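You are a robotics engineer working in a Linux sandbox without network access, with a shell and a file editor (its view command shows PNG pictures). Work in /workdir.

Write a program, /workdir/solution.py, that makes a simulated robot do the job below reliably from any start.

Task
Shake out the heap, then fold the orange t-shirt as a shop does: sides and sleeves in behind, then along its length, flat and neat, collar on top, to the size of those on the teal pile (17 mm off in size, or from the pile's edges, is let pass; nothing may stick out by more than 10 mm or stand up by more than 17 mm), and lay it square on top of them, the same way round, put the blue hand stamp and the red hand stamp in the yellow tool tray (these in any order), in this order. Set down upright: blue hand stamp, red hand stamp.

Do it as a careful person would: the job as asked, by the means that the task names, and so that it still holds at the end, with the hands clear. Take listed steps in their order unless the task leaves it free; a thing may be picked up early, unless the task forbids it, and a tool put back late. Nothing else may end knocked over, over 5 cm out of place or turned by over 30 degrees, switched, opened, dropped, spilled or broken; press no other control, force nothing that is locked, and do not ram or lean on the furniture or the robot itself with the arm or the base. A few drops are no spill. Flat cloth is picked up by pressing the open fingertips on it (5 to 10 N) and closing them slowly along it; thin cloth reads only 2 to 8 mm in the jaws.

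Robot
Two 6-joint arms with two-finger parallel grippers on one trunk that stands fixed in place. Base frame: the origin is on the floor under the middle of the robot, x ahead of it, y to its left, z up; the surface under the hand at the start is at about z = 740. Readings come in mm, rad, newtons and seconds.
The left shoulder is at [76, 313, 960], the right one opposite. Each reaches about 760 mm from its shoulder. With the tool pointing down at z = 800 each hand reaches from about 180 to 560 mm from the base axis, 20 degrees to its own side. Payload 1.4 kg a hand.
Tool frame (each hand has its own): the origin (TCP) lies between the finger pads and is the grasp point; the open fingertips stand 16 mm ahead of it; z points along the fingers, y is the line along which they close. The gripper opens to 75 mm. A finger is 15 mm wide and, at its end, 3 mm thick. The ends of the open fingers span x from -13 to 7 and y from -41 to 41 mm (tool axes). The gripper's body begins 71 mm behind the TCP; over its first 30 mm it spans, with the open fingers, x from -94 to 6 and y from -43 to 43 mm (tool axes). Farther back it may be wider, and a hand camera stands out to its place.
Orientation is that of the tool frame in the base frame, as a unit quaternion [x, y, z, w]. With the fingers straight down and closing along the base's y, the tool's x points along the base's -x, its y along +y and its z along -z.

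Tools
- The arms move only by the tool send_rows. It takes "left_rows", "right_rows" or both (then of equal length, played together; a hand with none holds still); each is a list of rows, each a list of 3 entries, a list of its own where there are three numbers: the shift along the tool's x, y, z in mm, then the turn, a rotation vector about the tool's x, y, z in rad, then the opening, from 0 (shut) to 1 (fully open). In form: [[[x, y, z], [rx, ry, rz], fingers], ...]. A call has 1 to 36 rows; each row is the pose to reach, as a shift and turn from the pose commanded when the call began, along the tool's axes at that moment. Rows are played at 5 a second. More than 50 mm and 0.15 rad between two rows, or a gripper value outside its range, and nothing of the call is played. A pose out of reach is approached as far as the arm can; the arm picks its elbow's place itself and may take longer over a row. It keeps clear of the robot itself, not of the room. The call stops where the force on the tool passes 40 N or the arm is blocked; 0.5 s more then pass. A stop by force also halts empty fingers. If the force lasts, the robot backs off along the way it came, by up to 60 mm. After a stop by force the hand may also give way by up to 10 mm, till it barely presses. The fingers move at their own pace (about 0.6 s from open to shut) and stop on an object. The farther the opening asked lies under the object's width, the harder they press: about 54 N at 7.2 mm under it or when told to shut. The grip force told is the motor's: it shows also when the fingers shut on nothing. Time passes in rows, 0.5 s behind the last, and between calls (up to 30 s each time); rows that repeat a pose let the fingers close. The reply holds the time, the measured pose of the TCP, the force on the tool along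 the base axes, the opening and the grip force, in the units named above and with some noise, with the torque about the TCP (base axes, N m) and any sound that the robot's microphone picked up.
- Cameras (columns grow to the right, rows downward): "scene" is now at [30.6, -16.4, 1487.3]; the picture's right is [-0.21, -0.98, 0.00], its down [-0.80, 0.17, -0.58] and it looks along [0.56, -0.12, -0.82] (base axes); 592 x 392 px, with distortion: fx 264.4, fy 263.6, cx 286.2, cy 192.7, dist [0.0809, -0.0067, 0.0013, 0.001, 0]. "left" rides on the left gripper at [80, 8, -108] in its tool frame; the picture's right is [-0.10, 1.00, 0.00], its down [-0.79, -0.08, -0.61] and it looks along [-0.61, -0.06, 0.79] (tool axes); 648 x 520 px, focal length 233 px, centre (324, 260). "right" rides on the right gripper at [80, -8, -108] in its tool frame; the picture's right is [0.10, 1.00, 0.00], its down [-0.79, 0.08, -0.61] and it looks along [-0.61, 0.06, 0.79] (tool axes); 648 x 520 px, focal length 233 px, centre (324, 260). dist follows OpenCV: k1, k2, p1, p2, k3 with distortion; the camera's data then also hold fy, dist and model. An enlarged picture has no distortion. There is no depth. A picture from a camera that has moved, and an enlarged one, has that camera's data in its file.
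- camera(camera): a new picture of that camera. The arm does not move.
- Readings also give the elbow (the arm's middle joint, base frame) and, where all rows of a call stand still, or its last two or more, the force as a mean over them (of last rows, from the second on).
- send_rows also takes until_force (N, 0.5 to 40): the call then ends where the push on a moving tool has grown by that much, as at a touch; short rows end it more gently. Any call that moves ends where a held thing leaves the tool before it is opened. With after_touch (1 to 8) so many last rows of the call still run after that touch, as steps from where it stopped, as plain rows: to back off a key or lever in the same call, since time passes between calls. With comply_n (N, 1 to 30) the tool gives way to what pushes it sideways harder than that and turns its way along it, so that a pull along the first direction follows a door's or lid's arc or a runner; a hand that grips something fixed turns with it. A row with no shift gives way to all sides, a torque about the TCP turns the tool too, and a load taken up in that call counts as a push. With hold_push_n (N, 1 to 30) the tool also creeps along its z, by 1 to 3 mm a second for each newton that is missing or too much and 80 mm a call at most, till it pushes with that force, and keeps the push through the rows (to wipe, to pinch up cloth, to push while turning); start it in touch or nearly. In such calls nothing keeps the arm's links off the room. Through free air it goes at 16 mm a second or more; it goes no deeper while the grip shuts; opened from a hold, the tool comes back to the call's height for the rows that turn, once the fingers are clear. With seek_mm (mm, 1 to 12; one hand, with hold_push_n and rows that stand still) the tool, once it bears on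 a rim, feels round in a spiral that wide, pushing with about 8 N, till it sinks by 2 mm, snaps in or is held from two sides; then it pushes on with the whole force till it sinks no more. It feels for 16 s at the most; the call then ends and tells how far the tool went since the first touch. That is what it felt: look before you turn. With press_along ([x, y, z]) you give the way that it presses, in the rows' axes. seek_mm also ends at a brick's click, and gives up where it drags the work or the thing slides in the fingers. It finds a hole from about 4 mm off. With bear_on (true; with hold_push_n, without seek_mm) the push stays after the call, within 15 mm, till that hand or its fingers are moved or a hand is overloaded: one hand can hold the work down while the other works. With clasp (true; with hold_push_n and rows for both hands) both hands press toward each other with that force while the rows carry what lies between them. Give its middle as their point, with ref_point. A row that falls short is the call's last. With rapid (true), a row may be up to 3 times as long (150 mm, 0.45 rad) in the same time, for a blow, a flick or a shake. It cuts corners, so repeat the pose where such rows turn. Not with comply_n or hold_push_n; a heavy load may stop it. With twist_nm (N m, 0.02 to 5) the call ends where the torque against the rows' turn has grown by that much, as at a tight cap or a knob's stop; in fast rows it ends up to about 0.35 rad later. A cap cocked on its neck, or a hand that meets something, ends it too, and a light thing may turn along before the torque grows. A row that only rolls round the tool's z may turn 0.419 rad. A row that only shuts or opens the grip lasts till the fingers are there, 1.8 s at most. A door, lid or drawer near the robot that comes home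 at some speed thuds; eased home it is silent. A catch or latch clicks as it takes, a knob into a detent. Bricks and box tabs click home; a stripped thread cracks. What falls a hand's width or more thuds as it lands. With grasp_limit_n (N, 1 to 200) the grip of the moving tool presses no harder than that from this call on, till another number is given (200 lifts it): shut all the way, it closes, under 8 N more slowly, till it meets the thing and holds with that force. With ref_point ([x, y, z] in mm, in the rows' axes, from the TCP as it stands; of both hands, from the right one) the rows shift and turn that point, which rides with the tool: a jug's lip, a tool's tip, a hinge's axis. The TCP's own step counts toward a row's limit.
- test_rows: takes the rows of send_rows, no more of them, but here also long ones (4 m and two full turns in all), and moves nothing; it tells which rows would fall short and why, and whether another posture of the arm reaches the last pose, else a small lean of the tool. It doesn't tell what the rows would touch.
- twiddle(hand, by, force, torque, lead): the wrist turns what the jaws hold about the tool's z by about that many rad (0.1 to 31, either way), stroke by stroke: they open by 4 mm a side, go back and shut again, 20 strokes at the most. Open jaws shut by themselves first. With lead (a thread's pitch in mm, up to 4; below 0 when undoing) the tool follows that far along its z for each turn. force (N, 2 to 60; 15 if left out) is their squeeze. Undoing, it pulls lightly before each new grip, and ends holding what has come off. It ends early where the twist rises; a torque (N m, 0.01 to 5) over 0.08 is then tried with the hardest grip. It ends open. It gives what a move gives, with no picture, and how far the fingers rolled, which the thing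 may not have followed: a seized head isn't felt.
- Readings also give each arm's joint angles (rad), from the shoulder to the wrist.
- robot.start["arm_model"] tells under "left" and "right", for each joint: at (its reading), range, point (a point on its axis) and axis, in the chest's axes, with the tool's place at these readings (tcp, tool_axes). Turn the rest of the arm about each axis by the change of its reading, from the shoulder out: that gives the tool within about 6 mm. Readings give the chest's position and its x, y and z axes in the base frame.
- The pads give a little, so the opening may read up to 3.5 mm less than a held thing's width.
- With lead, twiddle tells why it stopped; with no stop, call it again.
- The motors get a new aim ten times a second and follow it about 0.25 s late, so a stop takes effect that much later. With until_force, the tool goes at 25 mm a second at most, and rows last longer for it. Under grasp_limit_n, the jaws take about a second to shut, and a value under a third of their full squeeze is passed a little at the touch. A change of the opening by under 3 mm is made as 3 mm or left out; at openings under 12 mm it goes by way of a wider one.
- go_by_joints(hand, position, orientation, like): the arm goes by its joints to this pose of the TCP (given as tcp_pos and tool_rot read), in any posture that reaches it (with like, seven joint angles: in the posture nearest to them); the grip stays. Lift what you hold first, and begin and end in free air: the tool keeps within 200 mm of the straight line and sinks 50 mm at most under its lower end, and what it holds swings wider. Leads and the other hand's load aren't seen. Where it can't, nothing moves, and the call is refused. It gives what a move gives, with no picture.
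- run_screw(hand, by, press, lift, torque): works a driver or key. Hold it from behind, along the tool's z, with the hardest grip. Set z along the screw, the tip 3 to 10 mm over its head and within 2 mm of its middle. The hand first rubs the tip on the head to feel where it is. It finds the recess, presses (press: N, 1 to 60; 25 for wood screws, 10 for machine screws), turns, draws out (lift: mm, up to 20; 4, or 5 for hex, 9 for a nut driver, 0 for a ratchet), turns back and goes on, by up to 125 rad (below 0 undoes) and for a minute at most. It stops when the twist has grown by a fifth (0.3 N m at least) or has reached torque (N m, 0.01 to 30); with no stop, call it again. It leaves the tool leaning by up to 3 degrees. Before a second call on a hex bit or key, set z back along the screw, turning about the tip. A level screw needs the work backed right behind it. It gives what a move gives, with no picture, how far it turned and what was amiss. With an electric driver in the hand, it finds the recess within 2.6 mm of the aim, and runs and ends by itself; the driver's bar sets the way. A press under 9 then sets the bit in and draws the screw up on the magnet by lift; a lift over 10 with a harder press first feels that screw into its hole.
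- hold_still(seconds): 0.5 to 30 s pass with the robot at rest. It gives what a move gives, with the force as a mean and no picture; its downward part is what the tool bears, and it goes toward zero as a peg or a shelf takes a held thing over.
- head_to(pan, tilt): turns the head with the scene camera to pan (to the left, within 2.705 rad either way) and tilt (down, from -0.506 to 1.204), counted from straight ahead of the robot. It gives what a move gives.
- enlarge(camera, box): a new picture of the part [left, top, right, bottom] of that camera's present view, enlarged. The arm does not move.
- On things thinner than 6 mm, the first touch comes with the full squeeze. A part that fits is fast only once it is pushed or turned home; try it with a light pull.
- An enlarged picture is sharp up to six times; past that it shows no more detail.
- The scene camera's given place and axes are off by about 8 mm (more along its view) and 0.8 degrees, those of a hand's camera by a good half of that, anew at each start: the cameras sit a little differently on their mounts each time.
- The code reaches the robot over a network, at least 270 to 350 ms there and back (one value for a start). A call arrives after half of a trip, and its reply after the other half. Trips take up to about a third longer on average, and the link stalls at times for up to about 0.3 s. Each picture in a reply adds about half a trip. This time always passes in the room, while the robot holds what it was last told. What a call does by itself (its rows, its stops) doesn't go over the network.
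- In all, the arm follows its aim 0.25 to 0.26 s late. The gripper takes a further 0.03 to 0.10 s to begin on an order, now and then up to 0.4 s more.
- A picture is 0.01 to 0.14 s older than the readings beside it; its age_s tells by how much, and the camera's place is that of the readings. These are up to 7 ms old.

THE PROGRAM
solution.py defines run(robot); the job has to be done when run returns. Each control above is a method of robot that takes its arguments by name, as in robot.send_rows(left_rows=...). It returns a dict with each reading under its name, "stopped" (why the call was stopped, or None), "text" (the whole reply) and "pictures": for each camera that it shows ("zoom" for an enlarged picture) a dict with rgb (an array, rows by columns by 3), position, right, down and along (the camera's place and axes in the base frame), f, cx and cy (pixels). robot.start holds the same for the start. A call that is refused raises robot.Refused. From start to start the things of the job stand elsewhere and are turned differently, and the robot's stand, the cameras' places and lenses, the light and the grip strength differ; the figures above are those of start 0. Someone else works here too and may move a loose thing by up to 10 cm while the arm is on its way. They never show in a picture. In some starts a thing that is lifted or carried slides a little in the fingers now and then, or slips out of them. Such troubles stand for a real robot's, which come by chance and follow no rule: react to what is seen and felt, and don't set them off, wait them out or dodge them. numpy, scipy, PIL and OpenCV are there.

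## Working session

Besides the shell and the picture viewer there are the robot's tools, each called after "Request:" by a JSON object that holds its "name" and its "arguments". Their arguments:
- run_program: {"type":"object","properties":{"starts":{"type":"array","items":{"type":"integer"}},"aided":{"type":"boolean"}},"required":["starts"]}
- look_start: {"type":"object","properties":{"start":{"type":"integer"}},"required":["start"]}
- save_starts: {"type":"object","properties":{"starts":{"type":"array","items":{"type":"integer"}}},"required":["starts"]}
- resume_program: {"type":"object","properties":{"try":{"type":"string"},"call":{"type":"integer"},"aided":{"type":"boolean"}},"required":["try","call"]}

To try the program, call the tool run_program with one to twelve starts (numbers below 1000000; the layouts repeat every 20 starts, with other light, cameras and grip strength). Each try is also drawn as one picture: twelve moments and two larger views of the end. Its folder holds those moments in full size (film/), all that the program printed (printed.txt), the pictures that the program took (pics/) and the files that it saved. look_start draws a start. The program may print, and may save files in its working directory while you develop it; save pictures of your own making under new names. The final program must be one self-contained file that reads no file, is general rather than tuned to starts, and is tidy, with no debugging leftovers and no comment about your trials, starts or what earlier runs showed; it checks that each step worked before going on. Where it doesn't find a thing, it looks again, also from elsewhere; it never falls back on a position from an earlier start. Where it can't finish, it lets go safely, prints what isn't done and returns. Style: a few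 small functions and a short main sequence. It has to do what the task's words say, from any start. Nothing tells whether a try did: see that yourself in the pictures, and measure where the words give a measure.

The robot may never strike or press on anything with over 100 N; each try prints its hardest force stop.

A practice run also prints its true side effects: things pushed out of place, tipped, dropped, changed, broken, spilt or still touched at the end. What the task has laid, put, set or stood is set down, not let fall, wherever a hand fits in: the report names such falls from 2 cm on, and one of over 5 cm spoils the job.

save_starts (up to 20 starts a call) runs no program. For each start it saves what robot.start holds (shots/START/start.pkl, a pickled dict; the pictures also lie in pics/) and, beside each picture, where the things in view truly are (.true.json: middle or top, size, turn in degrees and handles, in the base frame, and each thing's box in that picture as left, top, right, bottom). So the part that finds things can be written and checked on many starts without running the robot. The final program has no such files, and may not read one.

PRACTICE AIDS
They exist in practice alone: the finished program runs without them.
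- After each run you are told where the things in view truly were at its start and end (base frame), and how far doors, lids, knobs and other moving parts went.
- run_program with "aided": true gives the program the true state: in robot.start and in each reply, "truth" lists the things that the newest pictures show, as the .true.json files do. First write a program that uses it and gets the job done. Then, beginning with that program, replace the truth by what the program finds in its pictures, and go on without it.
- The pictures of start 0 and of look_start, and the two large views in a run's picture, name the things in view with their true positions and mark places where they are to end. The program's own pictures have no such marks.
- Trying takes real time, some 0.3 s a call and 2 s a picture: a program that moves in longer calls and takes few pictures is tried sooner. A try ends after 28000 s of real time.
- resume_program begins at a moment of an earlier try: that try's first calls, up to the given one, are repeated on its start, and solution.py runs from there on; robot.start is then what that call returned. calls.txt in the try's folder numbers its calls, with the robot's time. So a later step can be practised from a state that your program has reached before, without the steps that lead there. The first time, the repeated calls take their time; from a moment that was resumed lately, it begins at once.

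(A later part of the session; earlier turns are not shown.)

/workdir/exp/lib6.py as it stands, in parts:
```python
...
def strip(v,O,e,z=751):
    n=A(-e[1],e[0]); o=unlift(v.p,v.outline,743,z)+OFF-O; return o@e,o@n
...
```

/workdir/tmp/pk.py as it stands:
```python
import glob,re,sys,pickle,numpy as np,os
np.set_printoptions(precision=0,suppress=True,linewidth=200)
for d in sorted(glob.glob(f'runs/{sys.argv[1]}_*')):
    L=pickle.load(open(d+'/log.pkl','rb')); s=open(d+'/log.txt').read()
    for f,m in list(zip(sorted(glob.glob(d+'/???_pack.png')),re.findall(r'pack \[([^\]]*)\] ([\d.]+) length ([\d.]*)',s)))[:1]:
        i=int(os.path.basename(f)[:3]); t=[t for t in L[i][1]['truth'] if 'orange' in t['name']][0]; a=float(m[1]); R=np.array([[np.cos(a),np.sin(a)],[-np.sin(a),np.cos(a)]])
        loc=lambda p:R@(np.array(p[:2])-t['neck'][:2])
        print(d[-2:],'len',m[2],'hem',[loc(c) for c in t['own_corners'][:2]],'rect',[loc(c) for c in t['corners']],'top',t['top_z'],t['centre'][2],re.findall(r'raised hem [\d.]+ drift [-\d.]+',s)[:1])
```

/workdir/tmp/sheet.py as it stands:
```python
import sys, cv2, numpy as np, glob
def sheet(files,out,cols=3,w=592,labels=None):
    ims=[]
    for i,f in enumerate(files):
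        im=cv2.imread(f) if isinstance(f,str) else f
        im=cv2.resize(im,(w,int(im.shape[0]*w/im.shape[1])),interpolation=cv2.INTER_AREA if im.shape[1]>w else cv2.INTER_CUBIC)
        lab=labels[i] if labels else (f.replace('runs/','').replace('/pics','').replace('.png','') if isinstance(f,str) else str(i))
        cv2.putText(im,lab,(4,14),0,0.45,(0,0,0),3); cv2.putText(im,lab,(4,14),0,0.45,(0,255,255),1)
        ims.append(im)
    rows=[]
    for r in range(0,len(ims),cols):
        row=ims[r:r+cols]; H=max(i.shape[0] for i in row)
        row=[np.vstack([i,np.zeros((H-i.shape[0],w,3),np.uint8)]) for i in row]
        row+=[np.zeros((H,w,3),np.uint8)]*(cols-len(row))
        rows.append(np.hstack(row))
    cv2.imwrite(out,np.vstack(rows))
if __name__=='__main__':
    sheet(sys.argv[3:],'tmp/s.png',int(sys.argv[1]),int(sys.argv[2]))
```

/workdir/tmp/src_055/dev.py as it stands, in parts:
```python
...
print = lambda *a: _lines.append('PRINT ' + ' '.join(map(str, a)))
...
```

Request:
{"name": "run_program", "arguments": {"starts": [60,61,62,63,64,65,66,69,72,75,77,79], "aided": true}}

```text
start 60: the program ran to its end; ended at 450 s after 167 calls; force stops 0; side effects: te shirt is still touched; picture: runs/056_start60/film.png
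truly, at the start (base frame, mm): orange t-shirt middle [316.0, -252.0, 772.0], its own corners (two of the hem, then the upper outer ends) [[320.0, -331.0, 741.0], [311.0, -259.0, 741.0], [414.0, -203.0, 741.0], [239.0, -307.0, 741.0]], the middle of its top edge [338.0, -168.0, 745.0], 20% lying open; blue hand stamp middle [534.0, 236.0, 771.0], turned -99.0 degrees; tray top [601.0, 341.0, 753.0], turned -99.0 degrees; red hand stamp middle [623.0, 223.0, 771.0], turned -99.0 degrees; folded teal t-shirt middle [311.0, 330.0, 780.0], turned -91.0 degrees; folded teal t-shirt middle [305.0, 336.0, 759.0], turned -93.0 degrees; shirt pile ware board middle [308.0, 333.0, 744.0], turned -92.0 degrees
truly, at the end (base frame, mm): orange t-shirt middle [397.0, -70.0, 1098.0], its own corners (two of the hem, then the upper outer ends) [[402.0, -163.0, 910.0], [399.0, -227.0, 1163.0], [458.0, -113.0, 975.0], [413.0, 67.0, 1079.0]], the middle of its top edge [422.0, 82.0, 1119.0], 21% lying open; blue hand stamp middle [534.0, 236.0, 771.0], turned -99.0 degrees; tray top [601.0, 341.0, 753.0], turned -99.0 degrees; red hand stamp middle [623.0, 223.0, 771.0], turned -99.0 degrees

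start 61: the program ran to its end; ended at 450 s after 176 calls; force stops 0; side effects: none; picture: runs/056_start61/film.png
truly, at the start (base frame, mm): orange t-shirt middle [316.0, -252.0, 772.0], its own corners (two of the hem, then the upper outer ends) [[320.0, -331.0, 741.0], [311.0, -259.0, 741.0], [414.0, -203.0, 741.0], [239.0, -307.0, 741.0]], the middle of its top edge [338.0, -168.0, 745.0], 20% lying open; blue hand stamp middle [525.0, 250.0, 771.0], turned -90.0 degrees; tray top [575.0, 363.0, 753.0], turned -90.0 degrees; red hand stamp middle [615.0, 250.0, 771.0], turned -90.0 degrees; folded teal t-shirt middle [318.0, 314.0, 780.0], turned -88.0 degrees; folded teal t-shirt middle [311.0, 320.0, 759.0], turned -91.0 degrees; shirt pile ware board middle [315.0, 317.0, 744.0], turned -89.0 degrees; class ware board middle [575.0, 330.0, 744.0], turned -90.0 degrees; yellow tool tray middle [575.0, 363.0, 764.0], turned -90.0 degrees
truly, at the end (base frame, mm): orange t-shirt middle [402.0, -108.0, 753.0], its own corners (two of the hem, then the upper outer ends) [[555.0, -151.0, 742.0], [258.0, -77.0, 742.0], [193.0, -80.0, 741.0], [604.0, -26.0, 746.0]], the middle of its top edge [401.0, -135.0, 756.0], 38% lying open; blue hand stamp middle [525.0, 250.0, 771.0], turned -90.0 degrees; tray top [575.0, 363.0, 753.0], turned -90.0 degrees; red hand stamp middle [615.0, 250.0, 771.0], turned -90.0 degrees; folded teal t-shirt middle [318.0, 314.0, 780.0], turned -88.0 degrees; folded teal t-shirt middle [311.0, 320.0, 759.0], turned -91.0 degrees; shirt pile ware board middle [315.0, 317.0, 744.0], turned -89.0 degrees; yellow tool tray middle [575.0, 363.0, 764.0], turned -90.0 degrees; class ware board middle [575.0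, 330.0, 744.0], turned -90.0 degrees

start 62: the program ran to its end; ended at 451 s after 190 calls; force stops 0; side effects: te star is still touched; picture: runs/056_start62/film.png
truly, at the start (base frame, mm): orange t-shirt middle [316.0, -252.0, 772.0], its own corners (two of the hem, then the upper outer ends) [[320.0, -331.0, 741.0], [311.0, -259.0, 741.0], [414.0, -203.0, 741.0], [239.0, -307.0, 741.0]], the middle of its top edge [338.0, -168.0, 745.0], 20% lying open; blue hand stamp middle [523.0, 226.0, 771.0], turned -94.0 degrees; tray top [580.0, 335.0, 753.0], turned -94.0 degrees; red hand stamp middle [613.0, 220.0, 771.0], turned -94.0 degrees; folded teal t-shirt middle [323.0, 344.0, 780.0], turned -95.0 degrees; folded teal t-shirt middle [317.0, 351.0, 759.0], turned -97.0 degrees; shirt pile ware board middle [320.0, 348.0, 744.0], turned -96.0 degrees; class ware board middle [578.0, 302.0, 744.0], turned -94.0 degrees; yellow tool tray middle [580.0, 335.0, 764.0], turned -94.0 degrees
truly, at the end (base frame, mm): orange t-shirt middle [292.0, 342.0, 806.0], its own corners (two of the hem, then the upper outer ends) [[333.0, 425.0, 797.0], [334.0, 281.0, 799.0], [345.0, 271.0, 798.0], [348.0, 309.0, 796.0]], the middle of its top edge [401.0, 345.0, 792.0], 27% lying open; blue hand stamp middle [522.0, 225.0, 772.0], turned -93.0 degrees; tray top [580.0, 335.0, 753.0], turned -93.0 degrees; red hand stamp middle [598.0, 331.0, 775.0], turned -91.0 degrees; class ware board middle [579.0, 302.0, 744.0], turned -93.0 degrees; yellow tool tray middle [580.0, 335.0, 764.0], turned -93.0 degrees; folded teal t-shirt middle [322.0, 344.0, 780.0], turned -95.0 degrees; shirt pile ware board middle [320.0, 348.0, 744.0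], turned -96.0 degrees; folded teal t-shirt middle [317.0, 351.0, 759.0], turned -97.0 degrees

start 63: the program ran to its end; ended at 453 s after 187 calls; force stops 0; side effects: te shirt is still touched; picture: runs/056_start63/film.png
truly, at the start (base frame, mm): orange t-shirt middle [316.0, -252.0, 772.0], its own corners (two of the hem, then the upper outer ends) [[320.0, -331.0, 741.0], [311.0, -259.0, 741.0], [414.0, -203.0, 741.0], [239.0, -307.0, 741.0]], the middle of its top edge [338.0, -168.0, 745.0], 20% lying open; blue hand stamp middle [531.0, 246.0, 771.0], turned -89.0 degrees; tray top [580.0, 360.0, 753.0], turned -89.0 degrees; red hand stamp middle [621.0, 247.0, 771.0], turned -89.0 degrees; folded teal t-shirt middle [325.0, 346.0, 780.0], turned -94.0 degrees; folded teal t-shirt middle [320.0, 352.0, 759.0], turned -97.0 degrees; shirt pile ware board middle [323.0, 349.0, 744.0], turned -95.0 degrees; class ware board middle [580.0, 327.0, 744.0], turned -89.0 degrees; yellow tool tray middle [580.0, 360.0, 764.0], turned -89.0 degrees
truly, at the end (base frame, mm): orange t-shirt middle [365.0, 41.0, 762.0], its own corners (two of the hem, then the upper outer ends) [[429.0, 72.0, 744.0], [416.0, -4.0, 750.0], [392.0, -9.0, 766.0], [415.0, 50.0, 775.0]], the middle of its top edge [469.0, 49.0, 759.0], 20% lying open; blue hand stamp middle [531.0, 246.0, 771.0], turned -89.0 degrees; tray top [580.0, 360.0, 753.0], turned -89.0 degrees; red hand stamp middle [621.0, 247.0, 771.0], turned -89.0 degrees; class ware board middle [580.0, 327.0, 744.0], turned -89.0 degrees; folded teal t-shirt middle [324.0, 345.0, 780.0], turned -94.0 degrees; yellow tool tray middle [580.0, 360.0, 764.0], turned -89.0 degrees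; shirt pile ware board middle [323.0, 349.0, 744.0], turned -95.0 degrees; folded teal t-shirt middle [319.0, 352.0, 759.0], turned -97.0 degrees

start 64: the program ran to its end; ended at 453 s after 183 calls; force stops 1, the hardest at 40 N; side effects: none; picture: runs/056_start64/film.png
truly, at the start (base frame, mm): orange t-shirt middle [316.0, -252.0, 772.0], its own corners (two of the hem, then the upper outer ends) [[320.0, -331.0, 741.0], [311.0, -259.0, 741.0], [414.0, -203.0, 741.0], [239.0, -307.0, 741.0]], the middle of its top edge [338.0, -168.0, 745.0], 20% lying open; blue hand stamp middle [533.0, 258.0, 771.0], turned -105.0 degrees; tray top [610.0, 355.0, 753.0], turned -105.0 degrees; red hand stamp middle [620.0, 235.0, 771.0], turned -105.0 degrees; folded teal t-shirt middle [316.0, 239.0, 780.0], turned -86.0 degrees; folded teal t-shirt middle [310.0, 244.0, 759.0], turned -89.0 degrees; shirt pile ware board middle [313.0, 242.0, 744.0], turned -87.0 degrees; class ware board middle [602.0, 323.0, 744.0], turned -105.0 degrees; yellow tool tray middle [610.0, 355.0, 764.0], turned -105.0 degrees
truly, at the end (base frame, mm): orange t-shirt middle [310.0, -100.0, 764.0], its own corners (two of the hem, then the upper outer ends) [[303.0, 0.0, 758.0], [468.0, -95.0, 750.0], [364.0, -68.0, 747.0], [329.0, -143.0, 748.0]], the middle of its top edge [271.0, -112.0, 773.0], 22% lying open; blue hand stamp middle [536.0, 258.0, 771.0], turned -103.0 degrees; tray top [611.0, 356.0, 753.0], turned -105.0 degrees; red hand stamp middle [621.0, 236.0, 771.0], turned -105.0 degrees; folded teal t-shirt middle [316.0, 239.0, 780.0], turned -86.0 degrees; shirt pile ware board middle [313.0, 242.0, 744.0], turned -87.0 degrees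; folded teal t-shirt middle [310.0, 244.0, 759.0], turned -89.0 degrees; class ware board middle [603.0, 324.0, 744.0], turned -104.0 degrees; yellow tool tray middle [611.0, 356.0, 764.0], turned -105.0 degrees

start 65: the program ran to its end; ended at 451 s after 188 calls; force stops 0; side effects: te shirt is still touched; picture: runs/056_start65/film.png
truly, at the start (base frame, mm): orange t-shirt middle [316.0, -252.0, 772.0], its own corners (two of the hem, then the upper outer ends) [[320.0, -331.0, 741.0], [311.0, -259.0, 741.0], [414.0, -203.0, 741.0], [239.0, -307.0, 741.0]], the middle of its top edge [338.0, -168.0, 745.0], 20% lying open; blue hand stamp middle [529.0, 245.0, 771.0], turned -100.0 degrees; tray top [598.0, 347.0, 753.0], turned -100.0 degrees; red hand stamp middle [617.0, 229.0, 771.0], turned -100.0 degrees; folded teal t-shirt middle [337.0, 397.0, 780.0], turned -89.0 degrees; folded teal t-shirt middle [331.0, 402.0, 759.0], turned -91.0 degrees; shirt pile ware board middle [334.0, 400.0, 744.0], turned -90.0 degrees; class ware board middle [593.0, 315.0, 744.0], turned -100.0 degrees; yellow tool tray middle [598.0, 347.0, 764.0], turned -100.0 degrees
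truly, at the end (base frame, mm): orange t-shirt middle [432.0, -6.0, 747.0], its own corners (two of the hem, then the upper outer ends) [[642.0, 65.0, 750.0], [669.0, -64.0, 753.0], [343.0, -24.0, 760.0], [365.0, -6.0, 780.0]], the middle of its top edge [241.0, -16.0, 742.0], 55% lying open; blue hand stamp middle [529.0, 245.0, 771.0], turned -100.0 degrees; tray top [598.0, 347.0, 753.0], turned -100.0 degrees; red hand stamp middle [617.0, 229.0, 771.0], turned -100.0 degrees; folded teal t-shirt middle [337.0, 397.0, 780.0], turned -89.0 degrees; shirt pile ware board middle [334.0, 400.0, 744.0], turned -90.0 degrees; folded teal t-shirt middle [331.0, 402.0, 759.0], turned -91.0 degrees; class ware board middle [593.0, 315.0, 744.0], turned -100.0 degrees; yellow tool tray middle [598.0, 347.0, 764.0], turned -100.0 degrees

start 66: the program ran to its end; ended at 453 s after 196 calls; force stops 1, the hardest at 40 N; side effects: te shirt is still touched; picture: runs/056_start66/film.png
truly, at the start (base frame, mm): orange t-shirt middle [316.0, -252.0, 772.0], its own corners (two of the hem, then the upper outer ends) [[320.0, -331.0, 741.0], [311.0, -259.0, 741.0], [414.0, -203.0, 741.0], [239.0, -307.0, 741.0]], the middle of its top edge [338.0, -168.0, 745.0], 20% lying open; blue hand stamp middle [531.0, 224.0, 771.0], turned -95.0 degrees; tray top [590.0, 333.0, 753.0], turned -95.0 degrees; red hand stamp middle [621.0, 217.0, 771.0], turned -95.0 degrees; folded teal t-shirt middle [323.0, 333.0, 780.0], turned -83.0 degrees; folded teal t-shirt middle [316.0, 338.0, 759.0], turned -86.0 degrees; shirt pile ware board middle [320.0, 336.0, 744.0], turned -84.0 degrees
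truly, at the end (base frame, mm): orange t-shirt middle [442.0, -35.0, 748.0], its own corners (two of the hem, then the upper outer ends) [[656.0, -26.0, 761.0], [661.0, -122.0, 754.0], [354.0, -14.0, 760.0], [337.0, -40.0, 752.0]], the middle of its top edge [250.0, -19.0, 742.0], 50% lying open; blue hand stamp middle [531.0, 224.0, 771.0], turned -95.0 degrees; tray top [590.0, 333.0, 753.0], turned -95.0 degrees; red hand stamp middle [621.0, 217.0, 771.0], turned -95.0 degrees; folded teal t-shirt middle [323.0, 334.0, 780.0], turned -83.0 degrees; shirt pile ware board middle [320.0, 336.0, 744.0], turned -84.0 degrees; folded teal t-shirt middle [316.0, 338.0, 759.0], turned -86.0 degrees; class ware board middle [588.0, 300.0, 744.0], turned -95.0 degrees; yellow tool tray middle [590.0, 333.0, 764.0], turned -95.0 degrees

start 69: the program ran to its end; ended at 451 s after 180 calls; force stops 0; side effects: te sun is still touched; picture: runs/056_start69/film.png
truly, at the start (base frame, mm): orange t-shirt middle [334.0, -258.0, 772.0], its own corners (two of the hem, then the upper outer ends) [[330.0, -179.0, 741.0], [338.0, -251.0, 741.0], [236.0, -307.0, 741.0], [411.0, -203.0, 741.0]], the middle of its top edge [312.0, -342.0, 745.0], 21% lying open; blue hand stamp middle [523.0, 226.0, 771.0], turned -86.0 degrees; tray top [564.0, 343.0, 753.0], turned -86.0 degrees; red hand stamp middle [612.0, 233.0, 771.0], turned -86.0 degrees; folded teal t-shirt middle [313.0, 332.0, 780.0], turned -86.0 degrees; folded teal t-shirt middle [307.0, 337.0, 759.0], turned -89.0 degrees; shirt pile ware board middle [310.0, 335.0, 744.0], turned -87.0 degrees; yellow tool tray middle [564.0, 343.0, 764.0], turned -86.0 degrees; class ware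 board middle [566.0, 310.0, 744.0], turned -86.0 degrees
truly, at the end (base frame, mm): orange t-shirt middle [311.0, 345.0, 803.0], its own corners (two of the hem, then the upper outer ends) [[379.0, 401.0, 797.0], [239.0, 361.0, 796.0], [366.0, 230.0, 776.0], [373.0, 369.0, 796.0]], the middle of its top edge [433.0, 374.0, 778.0], 35% lying open; blue hand stamp middle [523.0, 226.0, 771.0], turned -86.0 degrees; tray top [564.0, 343.0, 753.0], turned -86.0 degrees; red hand stamp middle [553.0, 350.0, 813.0], turned -72.0 degrees; yellow tool tray middle [564.0, 343.0, 764.0], turned -86.0 degrees; class ware board middle [566.0, 310.0, 744.0], turned -86.0 degrees; folded teal t-shirt middle [314.0, 332.0, 780.0], turned -86.0 degrees; folded teal t-shirt middle [307.0, 337.0, 759.0], turned -89.0 degrees; shirt pile ware board middle [310.0, 335.0, 744.0], turned -87.0 degrees

start 72: the program ran to its end; ended at 451 s after 186 calls; force stops 0; side effects: te shirt is still touched; picture: runs/056_start72/film.png
truly, at the start (base frame, mm): orange t-shirt middle [334.0, -258.0, 772.0], its own corners (two of the hem, then the upper outer ends) [[330.0, -179.0, 741.0], [338.0, -251.0, 741.0], [236.0, -307.0, 741.0], [411.0, -203.0, 741.0]], the middle of its top edge [312.0, -342.0, 745.0], 21% lying open; blue hand stamp middle [522.0, 243.0, 771.0], turned -96.0 degrees; tray top [583.0, 351.0, 753.0], turned -96.0 degrees; red hand stamp middle [611.0, 234.0, 771.0], turned -96.0 degrees; folded teal t-shirt middle [324.0, 328.0, 780.0], turned -92.0 degrees; folded teal t-shirt middle [318.0, 334.0, 759.0], turned -94.0 degrees; shirt pile ware board middle [321.0, 331.0, 744.0], turned -93.0 degrees
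truly, at the end (base frame, mm): orange t-shirt middle [389.0, -54.0, 993.0], its own corners (two of the hem, then the upper outer ends) [[371.0, -264.0, 871.0], [378.0, -250.0, 1170.0], [381.0, 119.0, 1175.0], [395.0, -17.0, 745.0]], the middle of its top edge [361.0, 63.0, 929.0], 14% lying open; blue hand stamp middle [522.0, 243.0, 771.0], turned -96.0 degrees; tray top [583.0, 351.0, 753.0], turned -96.0 degrees; red hand stamp middle [611.0, 234.0, 771.0], turned -96.0 degrees

start 75: the program ran to its end; ended at 453 s after 187 calls; force stops 0; side effects: te shirt is still touched; picture: runs/056_start75/film.png
truly, at the start (base frame, mm): orange t-shirt middle [334.0, -258.0, 772.0], its own corners (two of the hem, then the upper outer ends) [[330.0, -179.0, 741.0], [338.0, -251.0, 741.0], [236.0, -307.0, 741.0], [411.0, -203.0, 741.0]], the middle of its top edge [312.0, -342.0, 745.0], 21% lying open; blue hand stamp middle [531.0, 266.0, 771.0], turned -112.0 degrees; tray top [621.0, 351.0, 753.0], turned -112.0 degrees; red hand stamp middle [614.0, 232.0, 771.0], turned -112.0 degrees; folded teal t-shirt middle [328.0, 289.0, 780.0], turned -88.0 degrees; folded teal t-shirt middle [322.0, 294.0, 759.0], turned -91.0 degrees; shirt pile ware board middle [325.0, 292.0, 744.0], turned -89.0 degrees
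truly, at the end (base frame, mm): orange t-shirt middle [460.0, -77.0, 751.0], its own corners (two of the hem, then the upper outer ends) [[664.0, -26.0, 759.0], [652.0, -188.0, 745.0], [329.0, -107.0, 766.0], [391.0, -95.0, 747.0]], the middle of its top edge [280.0, -121.0, 742.0], 48% lying open; blue hand stamp middle [531.0, 266.0, 771.0], turned -112.0 degrees; tray top [621.0, 351.0, 753.0], turned -112.0 degrees; red hand stamp middle [614.0, 232.0, 771.0], turned -112.0 degrees; folded teal t-shirt middle [328.0, 289.0, 780.0], turned -88.0 degrees; folded teal t-shirt middle [322.0, 294.0, 759.0], turned -91.0 degrees; shirt pile ware board middle [325.0, 292.0, 744.0], turned -89.0 degrees; yellow tool tray middle [621.0, 351.0, 764.0], turned -112.0 degrees; class ware board middle [608.0, 321.0, 744.0], turned -112.0 degrees

start 77: the program ran to its end; ended at 424 s after 191 calls; force stops 0; side effects: none; picture: runs/056_start77/film.png
truly, at the start (base frame, mm): orange t-shirt middle [316.0, -252.0, 772.0], its own corners (two of the hem, then the upper outer ends) [[320.0, -331.0, 741.0], [311.0, -259.0, 741.0], [414.0, -203.0, 741.0], [239.0, -307.0, 741.0]], the middle of its top edge [338.0, -168.0, 745.0], 20% lying open; blue hand stamp middle [525.0, 250.0, 771.0], turned -90.0 degrees; tray top [575.0, 363.0, 753.0], turned -90.0 degrees; red hand stamp middle [615.0, 250.0, 771.0], turned -90.0 degrees; folded teal t-shirt middle [334.0, 369.0, 780.0], turned -87.0 degrees; folded teal t-shirt middle [327.0, 375.0, 759.0], turned -89.0 degrees; shirt pile ware board middle [331.0, 372.0, 744.0], turned -88.0 degrees; yellow tool tray middle [575.0, 363.0, 764.0], turned -90.0 degrees; class ware board middle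 [575.0, 330.0, 744.0], turned -90.0 degrees
truly, at the end (base frame, mm): orange t-shirt middle [307.0, 369.0, 806.0], its own corners (two of the hem, then the upper outer ends) [[351.0, 447.0, 796.0], [349.0, 325.0, 801.0], [346.0, 382.0, 795.0], [347.0, 387.0, 795.0]], the middle of its top edge [412.0, 387.0, 792.0], 27% lying open; blue hand stamp middle [542.0, 362.0, 775.0], turned -76.0 degrees; tray top [575.0, 363.0, 753.0], turned -90.0 degrees; red hand stamp middle [599.0, 365.0, 775.0], turned -78.0 degrees; folded teal t-shirt middle [334.0, 369.0, 780.0], turned -87.0 degrees; folded teal t-shirt middle [327.0, 374.0, 759.0], turned -90.0 degrees; shirt pile ware board middle [331.0, 372.0, 744.0], turned -88.0 degrees; yellow tool tray middle [575.0, 363.0, 764.0], turned -90.0 degrees; class ware board middle [575.0, 330.0, 744.0], turned -90.0 degrees

start 79: the program ran to its end; ended at 453 s after 206 calls; force stops 1, the hardest at 40 N; side effects: none; picture: runs/056_start79/film.png
truly, at the start (base frame, mm): orange t-shirt middle [334.0, -258.0, 772.0], its own corners (two of the hem, then the upper outer ends) [[330.0, -179.0, 741.0], [338.0, -251.0, 741.0], [236.0, -307.0, 741.0], [411.0, -203.0, 741.0]], the middle of its top edge [312.0, -342.0, 745.0], 21% lying open; blue hand stamp middle [532.0, 223.0, 771.0], turned -95.0 degrees; tray top [591.0, 332.0, 753.0], turned -95.0 degrees; red hand stamp middle [622.0, 216.0, 771.0], turned -95.0 degrees; folded teal t-shirt middle [319.0, 343.0, 780.0], turned -96.0 degrees; folded teal t-shirt middle [313.0, 349.0, 759.0], turned -99.0 degrees; shirt pile ware board middle [316.0, 346.0, 744.0], turned -98.0 degrees
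truly, at the end (base frame, mm): orange t-shirt middle [445.0, -62.0, 744.0], its own corners (two of the hem, then the upper outer ends) [[704.0, -174.0, 744.0], [630.0, 131.0, 748.0], [288.0, 150.0, 745.0], [354.0, -251.0, 741.0]], the middle of its top edge [249.0, -106.0, 742.0], 97% lying open; blue hand stamp middle [532.0, 223.0, 771.0], turned -95.0 degrees; tray top [591.0, 332.0, 753.0], turned -95.0 degrees; red hand stamp middle [622.0, 216.0, 771.0], turned -95.0 degrees; folded teal t-shirt middle [319.0, 343.0, 780.0], turned -96.0 degrees; folded teal t-shirt middle [313.0, 349.0, 759.0], turned -99.0 degrees; shirt pile ware board middle [316.0, 346.0, 744.0], turned -98.0 degrees; class ware board middle [588.0, 299.0, 744.0], turned -95.0 degrees; yellow tool tray middle [591.0, 332.0, 764.0], turned -95.0 degrees
```

```bash
cd /workdir; cat > tmp/ev2.py <<'E'
import glob,re,sys
for d in sorted(glob.glob(f'/workdir/runs/{sys.argv[1]}_start*'),key=lambda d:int(d.split('start')[-1])):
    t=0;n=0; out=[]
    for l in open(d+'/log.txt'):
        m=re.match(r'\[(\d+)\|\d+\].* t=([\d.]+)',l)
        if m:
            n=int(m[1]); t=float(m[2])
            if 'stopped in' in l: out.append(f'STOP@{n}'+('(left tool)' if 'left the tool' in l else '(force)'))
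            if 'out of reach' in l: out.append(f'OOR@{n}('+re.search(r'(\w+) hand out',l)[1][0]+' '+re.search(r'\(row \d+: (.*?);',l)[1][-12:]+' '+re.search(r'short by ([\d.]+)',l)[1]+')')
            continue
        w=l.split()
        if not w: continue
        if w[0]=='PRINT': out.append(f'\n    !!{t:.0f}s@{n} '+' '.join(w[1:])[:80]+'\n    ')
        elif w[0]=='pinched': out.append(w[1][0]+w[w.index('gap')+1][:-1])
        elif w[0]=='hem': out.append('H'+w[2][:4])
        elif w[0]=='VARIANT': out.append(' '.join(w[1:]))
        elif w[0]=='flat': out.append(f'FLAT@{n}/{t:.0f}s('+' '.join(x.split('.')[0] for x in w[w.index('width')+1:] if x[-1].isdigit() )+')')
        elif w[0] in('strip','pack','final','land:','catch','stood','gripped'): out.append(w[0].upper()+f'@{n}')
        elif w[0]=='TOP': out.append(w[1]+' '+w[2])
        elif w[0]=='corner': out.append('c'+w[1][0]+re.search(r'(-?[\d.]+) *\]',l)[1].split('.')[0])
        elif w[0]=='Traceback': out.append('TB')
        elif 'Error' in w[0]: out.append(l.strip()[:80])
    print(d[-3:],' '.join(out))
E
python3 tmp/ev2.py 056
```

```text
t60 {'end': -12} 0 l2.4 r2.2 H1.00 l1.6 r3.4 H1.00 H1.00 l2.0 r3.2 FLAT@76/196s(323 451 250 -247 150837 0) l2.2 cl124 l1.8 r2.4 cr-90 STRIP@106 l4.8 r6.8 side_pack 778.00 PACK@129 l6.4 r8.4 LAND:@139 
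    !!386s@143 Starting the shirt again: the shirt does not lie as expected
     l4.4 l4.0 r6.4 TB TimeoutError: cap
t61 {'end': 0} 1 l2.0 r2.0 H1.00 l2.4 
    !!96s@41 Mishap in pinch: the cloth is not where it was seen
     l3.7 r0.0 r0.0 
    !!154s@67 Mishap in pinch: the right hand did not get hold of the cloth
     l2.7 
    !!178s@75 Mishap in pinch: the cloth is not where it was seen
     
    !!184s@77 Starting the shirt again: the cloth could not be pinched up
     l4.1 
    !!203s@85 Mishap in pinch: the cloth is not where it was seen
     l3.1 
    !!221s@93 Mishap in pinch: the cloth is not where it was seen
     l3.4 
    !!248s@101 Mishap in pinch: the cloth is not where it was seen
     r0.0 r0.0 
    !!273s@111 Mishap in pinch: the right hand did not get hold of the cloth
     r0.0 r0.0 
    !!298s@119 Mishap in pinch: the right hand did not get hold of the cloth
     r0.0 r0.0 
    !!322s@127 Mishap in pinch: the right hand did not get hold of the cloth
     
    !!326s@128 Starting the shirt again: the cloth could not be pinched up
     l3.4 
    !!346s@136 Mishap in pinch: the cloth is not where it was seen
     l5.4 
    !!368s@144 Mishap in pinch: the cloth is not where it was seen
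     l3.7 
    !!386s@152 Mishap in pinch: the cloth is not where it was seen
     r0.0 r0.0 
    !!411s@162 Mishap in pinch: the right hand did not get hold of the cloth
     r0.0 r0.0 
    !!434s@170 Mishap in pinch: the right hand did not get hold of the cloth
     r0.0 TB TB TimeoutError: cap
t62 {'end': 0} 2 l2.0 r2.0 H1.00 l3.2 
    !!93s@39 Mishap in pinch: the cloth is not where it was seen
     l2.6 
    !!116s@47 Mishap in pinch: the cloth is not where it was seen
     l2.6 r6.7 H1.00 H1.00 l2.3 r1.7 FLAT@84/204s(325 456 246 -249 155571 0) l2.0 cl87 r2.9 cr-105 STRIP@103 l2.9 l6.7 r4.6 side_pack 781.00 PACK@134 l9.6 r6.7 LAND:@144 LAND:@148 FINAL@150 side_final 846.00 GRIPPED@168 STOOD@173 TB TimeoutError: cap
t63 {'end': -12} 3 l2.0 r1.6 H1.00 l2.0 r2.8 H1.00 H1.00 l2.0 r2.4 FLAT@70/165s(322 451 245 -239 149247 0) l2.4 cl86 r2.4 cr-93 STRIP@89 l4.0 r6.4 side_pack 782.00 PACK@116 l8.0 r4.0 STOP@125(left tool) r4.8 LAND:@130 LAND:@134 
    !!327s@136 Starting the shirt again: the shirt does not lie as expected
     l8.0 l3.2 r0.0 r0.0 
    !!389s@162 Mishap in pinch: the right hand did not get hold of the cloth
     l3.6 r0.0 r0.0 
    !!440s@184 Mishap in pinch: the right hand did not get hold of the cloth
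     TB TB TimeoutError: cap
t64 {'end': -12} 4 l1.6 r2.0 H1.00 l2.0 STOP@47(force) r0.0 r0.0 
    !!119s@56 Mishap in pinch: the right hand did not get hold of the cloth
     l2.0 OOR@69(r he other arm 26.0) OOR@70(r he other arm 31.0) 
    !!151s@70 Mishap in pinch: a place is out of the arm's reach
     OOR@71(r he other arm 17.0) OOR@72(r he other arm 26.0) OOR@77(l he other arm 22.0) OOR@78(l he other arm 13.0) 
    !!168s@78 Mishap in pinch: a place is out of the arm's reach
     OOR@79(r he other arm 7.0) OOR@80(r he other arm 39.0) 
    !!178s@83 Starting the shirt again: the cloth could not be pinched up
     l3.5 
    !!200s@94 Mishap in pinch: the cloth is not where it was seen
     CATCH@96 l3.1 
    !!226s@103 Mishap in pinch: the cloth is not where it was seen
     l3.5 
    !!251s@112 Mishap in pinch: the cloth is not where it was seen
     r0.0 r0.0 
    !!284s@122 Mishap in pinch: the right hand did not get hold of the cloth
     r0.8 r0.8 
    !!308s@130 Mishap in pinch: the right hand did not get hold of the cloth
     r2.3 l3.1 r0.0 r0.0 
    !!371s@150 Mishap in pinch: the right hand did not get hold of the cloth
     
    !!376s@151 Starting the shirt again: the cloth lies out of reach
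     l8.6 OOR@160(l he other arm 10.0) OOR@161(l he other arm 33.0) 
    !!397s@161 Starting the shirt again: a place is out of the arm's reach
     CATCH@164 OOR@167(l he shoulder) 10.0) OOR@168(l he shoulder) 13.0) 
    !!416s@168 Mishap in pinch: a place is out of the arm's reach
     OOR@171(l he shoulder) 11.0) OOR@172(l he shoulder) 10.0) OOR@173(l he shoulder) 10.0) 
    !!428s@173 Mishap in pinch: a place is out of the arm's reach
     OOR@176(l he shoulder) 12.0) OOR@177(l he shoulder) 11.0) 
    !!438s@177 Mishap in pinch: a place is out of the arm's reach
     TB TB TimeoutError: cap
t65 {'end': -12} 5 l2.1 r1.8 H1.00 l2.1 r2.3 H1.00 H1.00 l0.0 l3.0 r2.3 FLAT@77/170s(320 450 198 -249 145959 0) l3.2 cl155 l2.1 r2.3 cr-121 r0.0 r0.0 
    !!273s@118 Mishap in pinch: the right hand did not get hold of the cloth
     
    !!278s@119 Starting the shirt again: the cloth lies out of reach
     l3.5 r3.2 H0.68 r0.0 r0.0 
    !!366s@159 Mishap in pinch: the right hand did not get hold of the cloth
     r0.0 r0.9 
    !!391s@167 Mishap in pinch: the right hand did not get hold of the cloth
     r0.0 r0.0 
    !!418s@175 Mishap in pinch: the right hand did not get hold of the cloth
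     
    !!422s@176 Starting the shirt again: the cloth could not be pinched up
     l3.9 TB TimeoutError: cap
t66 {'end': 0} 6 l2.2 r2.5 H1.00 l2.8 r4.5 H1.00 H1.00 l2.2 r2.5 STOP@66(force) 
    !!153s@66 Starting the shirt again: a move was stopped in row 14 (right hand): the force o
     CATCH@67 l1.7 r2.5 H1.00 H1.00 CATCH@87 l0.0 l2.2 r2.2 FLAT@109/250s(322 439 210 -246 146139 0) l3.4 cl151 l2.8 r3.1 cr-114 STRIP@141 l0.0 l0.0 
    !!356s@157 Mishap in pinch: the left hand did not get hold of the cloth
     l0.0 l0.0 
    !!390s@171 Mishap in pinch: the left hand did not get hold of the cloth
     l0.0 l0.0 
    !!420s@183 Mishap in pinch: the left hand did not get hold of the cloth
     
    !!426s@184 Starting the shirt again: the cloth could not be pinched up
     l3.1 TB TimeoutError: cap
t69 {'end': -12} 9 l1.6 r2.3 H1.00 H1.00 l0.0 l2.7 r2.0 FLAT@53/118s(320 435 227 -200 141120 0) l3.1 cl142 l2.7 r2.3 cr-137 r2.0 STRIP@91 l2.7 l3.9 r4.3 side_pack 782.00 PACK@127 l5.1 r3.5 r4.7 LAND:@140 LAND:@144 LAND:@148 LAND:@150 LAND:@152 FINAL@154 side_final 838.00 GRIPPED@178 TB TimeoutError: cap
t72 {'end': -12} 12 l1.3 r2.2 H1.00 H1.00 l2.2 r2.3 FLAT@45/99s(327 454 227 -236 149877 0) l3.1 cl135 l2.2 r2.3 cr-89 STRIP@73 l4.5 r4.3 side_pack 779.00 PACK@100 l5.2 r7.7 LAND:@110 
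    !!272s@114 Starting the shirt again: the shirt does not lie as expected
     l8.1 l5.6 r2.5 H0.90 r2.2 H0.71 r2.3 H0.92 l3.8 TB TimeoutError: cap
t75 {'end': 0} 15 l1.7 r2.3 H1.00 l2.0 r1.4 H1.00 H1.00 l2.0 r2.6 FLAT@75/169s(321 459 204 -201 145199 3327) l3.2 r2.9 l0.0 OOR@100(l he other arm 5.0) OOR@101(l he other arm 33.0) 
    !!238s@101 Mishap in pinch: a place is out of the arm's reach
     OOR@102(r he other arm 17.0) OOR@103(r he other arm 26.0) l0.0 l0.0 
    !!274s@114 Mishap in pinch: the left hand did not get hold of the cloth
     l1.4 r2.9 H1.00 H1.00 l2.6 r2.3 FLAT@151/366s(326 469 219 -215 152268 0) l2.6 cl147 l2.3 r4.1 cr-164 TB TimeoutError: cap
t77 {'end': 0} 17 l2.2 r1.9 H1.00 l1.9 r3.7 H1.00 H1.00 l1.9 r2.6 FLAT@70/154s(318 452 239 -249 149841 0) l3.0 cl102 r2.2 cr-146 r2.6 STRIP@99 l3.0 r4.1 side_pack 781.00 PACK@123 l8.1 r7.0 LAND:@133 LAND:@137 LAND:@141 FINAL@143 side_final 843.00 GRIPPED@161 STOOD@166 GRIPPED@181 STOOD@186
t79 {'end': 0} 19 l0.0 l1.4 r2.2 H1.00 l2.2 r2.9 H1.00 H1.00 l2.6 r2.2 FLAT@78/172s(320 439 210 -221 142650 3555) l3.1 r2.9 STOP@95(force) 
    !!219s@95 Mishap in pinch: a move was stopped in row 3 (left hand): the force on the tool 
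     l0.0 l0.0 
    !!253s@108 Mishap in pinch: the left hand did not get hold of the cloth
     l0.0 l0.0 
    !!283s@117 Mishap in pinch: the left hand did not get hold of the cloth
     
    !!288s@118 Starting the shirt again: the cloth could not be pinched up
     OOR@128(l robot's body 4.0) OOR@129(l robot's body 16.0) OOR@131(l robot's body 5.0) OOR@132(l robot's body 8.0) OOR@133(l robot's body 15.0) OOR@134(l robot's body 3.0) OOR@135(l robot's body 7.0) OOR@136(l robot's body 11.0) OOR@137(l robot's body 4.0) OOR@138(l robot's body 8.0) OOR@139(l robot's body 7.0) OOR@142(l robot's body 4.0) OOR@143(l robot's body 8.0) OOR@144(l robot's body 12.0) 
    !!321s@144 Mishap in pinch: a place is out of the arm's reach
     l2.9 r2.9 H0.77 r2.4 H1.00 H1.00 l2.4 r2.2 FLAT@202/443s(319 444 246 -202 144893 3426) TB TimeoutError: cap
```

```bash
cd /workdir; python3 tmp/sheet.py 6 260 $(for r in 60 62 63 69 72 77; do d=runs/056_start$r; ls $d/???_strip.png | head -1; ls $d/???_pack.png | head -1; ls $d/???_land.png | head -1; ls $d/pics/*zoom.png | python3 -c "
import sys,glob,os
l=sorted(glob.glob('$d/???_land.png'))[0]; n=int(os.path.basename(l)[:3]); z=[x.strip() for x in sys.stdin if int(os.path.basename(x)[:3])>n+1]; print(z[0])"; (ls $d/???_final.png 2>/dev/null || ls $d/???_land.png) | tail -1; (ls $d/*peek.png 2>/dev/null || ls $d/*z_pack.png) | head -1; done); grep -h "land:\|^      grip " runs/056_start{60,62,63,69,72,77}/log.txt | tr -s ' ' | sed 's/side \[.*\] \[/[/' | cut -c1-150; python3 tmp/pk.py 056 | sed 's/array//g; s/  */ /g'
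```

```text
 grip 64.62 hem at [42.6 -3.2]
 land: -30.00 -9.39 turned 0.07 [(([ 83.2, -63.9]), 815), (([85.6, 53.9]), 831)]
 grip 90.06 hem at [68.1 1.3]
 land: -14.05 -8.51 turned 0.07 [(([100.6, -70.8]), 812), (([98.8, 63.7]), 821)]
 land: 2.63 -2.60 turned -0.02 [(([114.5, -59.5]), 812), (([121.8, 75.3]), 820)]
 grip 65.12 hem at [43.1 0.8]
 land: -25.75 -4.01 turned -0.05 [(([ 79.5, -72. ]), 817), (([80.8, 65.4]), 816)]
 land: -6.19 -6.13 turned -0.07 [(([113.1, -71.6]), 816), (([106.3, 63.5]), 817)]
 grip 64.81 hem at [42.8 -0.3]
 land: 17.72 10.55 turned -0.20 [(([ 76.5, -77.4]), 813), (([80.1, 68.5]), 822)]
 land: 17.72 -3.02 turned -0.18 [(([ 83.8, -97.5]), 814), (([73.2, 50.3]), 821)]
 land: 19.21 -1.52 turned -0.11 [(([ 94.4, -101.7]), 814), (([64.8, 39.4]), 824)]
 land: 18.44 -4.52 turned -0.08 [(([ 80.4, -103. ]), 811), (([46.7, 36.4]), 818)]
 land: 10.96 -8.56 turned 0.01 [(([ 62.2, -104.2]), 810), (([30. , 35.2]), 819)]
 grip 68.90 hem at [46.9 1.3]
 land: -13.18 -2.40 turned 0.09 [(([ 84.5, -69.1]), 814), (([85.8, 59.6]), 822)]
 grip 71.86 hem at [49.9 0.7]
 land: -13.91 9.34 turned -0.05 [(([ 81.8, -76. ]), 813), (([87. , 70.3]), 818)]
 land: 1.60 -2.51 turned -0.08 [(([104.2, -87.9]), 811), (([102.8, 58. ]), 822)]
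 land: -1.67 1.98 turned -0.03 [(([111.8, -90.2]), 813), (([101.2, 53.3]), 821)]
60 len 225.74 hem [([ 43., -15.]), ([41., 72.])] rect [([213., 96.]), ([ 4., 87.]), ([ 5., -85.]), ([216., -82.])] top 778.0 754.0 ['raised hem 267.85 drift -18.73']
62 len 236.00 hem [([ 71., -69.]), ([63., 62.])] rect [([227., 106.]), ([10., 91.]), ([ 5., -93.]), ([222., -80.])] top 781.0 754.0 ['raised hem 262.98 drift 0.21']
63 len 229.33 hem [([ 41., -54.]), ([39., 72.])] rect [([215., 88.]), ([ 6., 81.]), ([ 7., -97.]), ([211., -97.])] top 782.0 754.0 ['raised hem 271.16 drift -10.23']
69 len 229.62 hem [([ 43., -44.]), ([66., 33.])] rect [([210., 103.]), ([ 20., 108.]), ([ 25., -115.]), ([ 214., -106.])] top 782.0 754.0 ['raised hem 257.18 drift -12.93']
72 len 229.32 hem [([47., 11.]), ([46., 96.])] rect [([216., 104.]), ([ 2., 97.]), ([ 11., -77.]), ([212., -74.])] top 779.0 754.0 ['raised hem 265.81 drift -11.95']
77 len 230.26 hem [([ 44., -76.]), ([72., 42.])] rect [([220., 83.]), ([ 3., 88.]), ([ 5., -89.]), ([ 213., -103.])] top 781.0 754.0 ['raised hem 281.25 drift -25.28']
```

View /workdir/tmp/s.png

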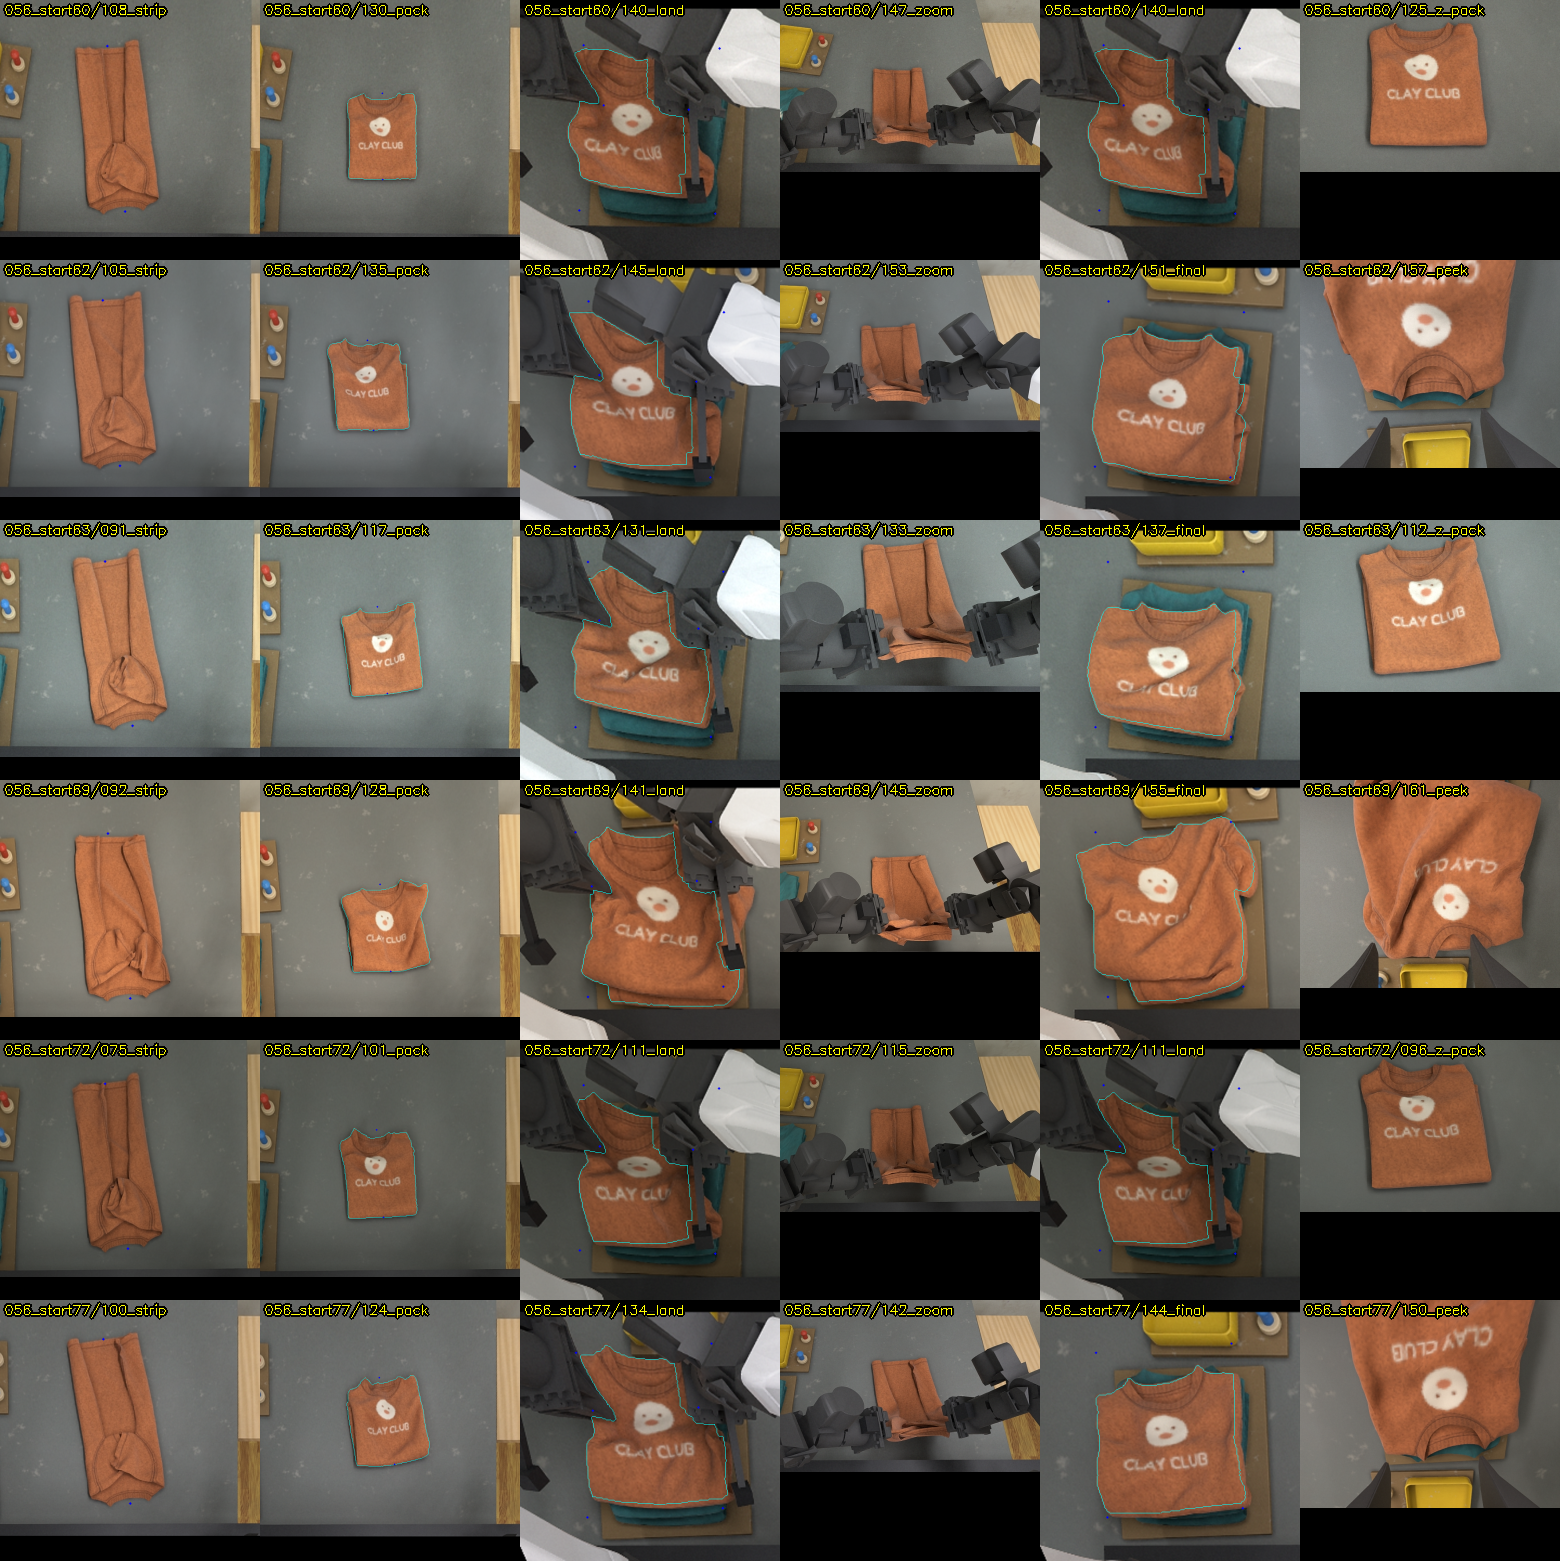

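```bash
cd /workdir; python3 tmp/sheet.py 3 520 runs/056_start{60,62,77}/*side_pack.png runs/056_start{62,69,77}/*side_final.png runs/056_start60/140_land.png runs/056_start72/111_land.png runs/056_start77/134_land.png
```

```text
(no output)
```

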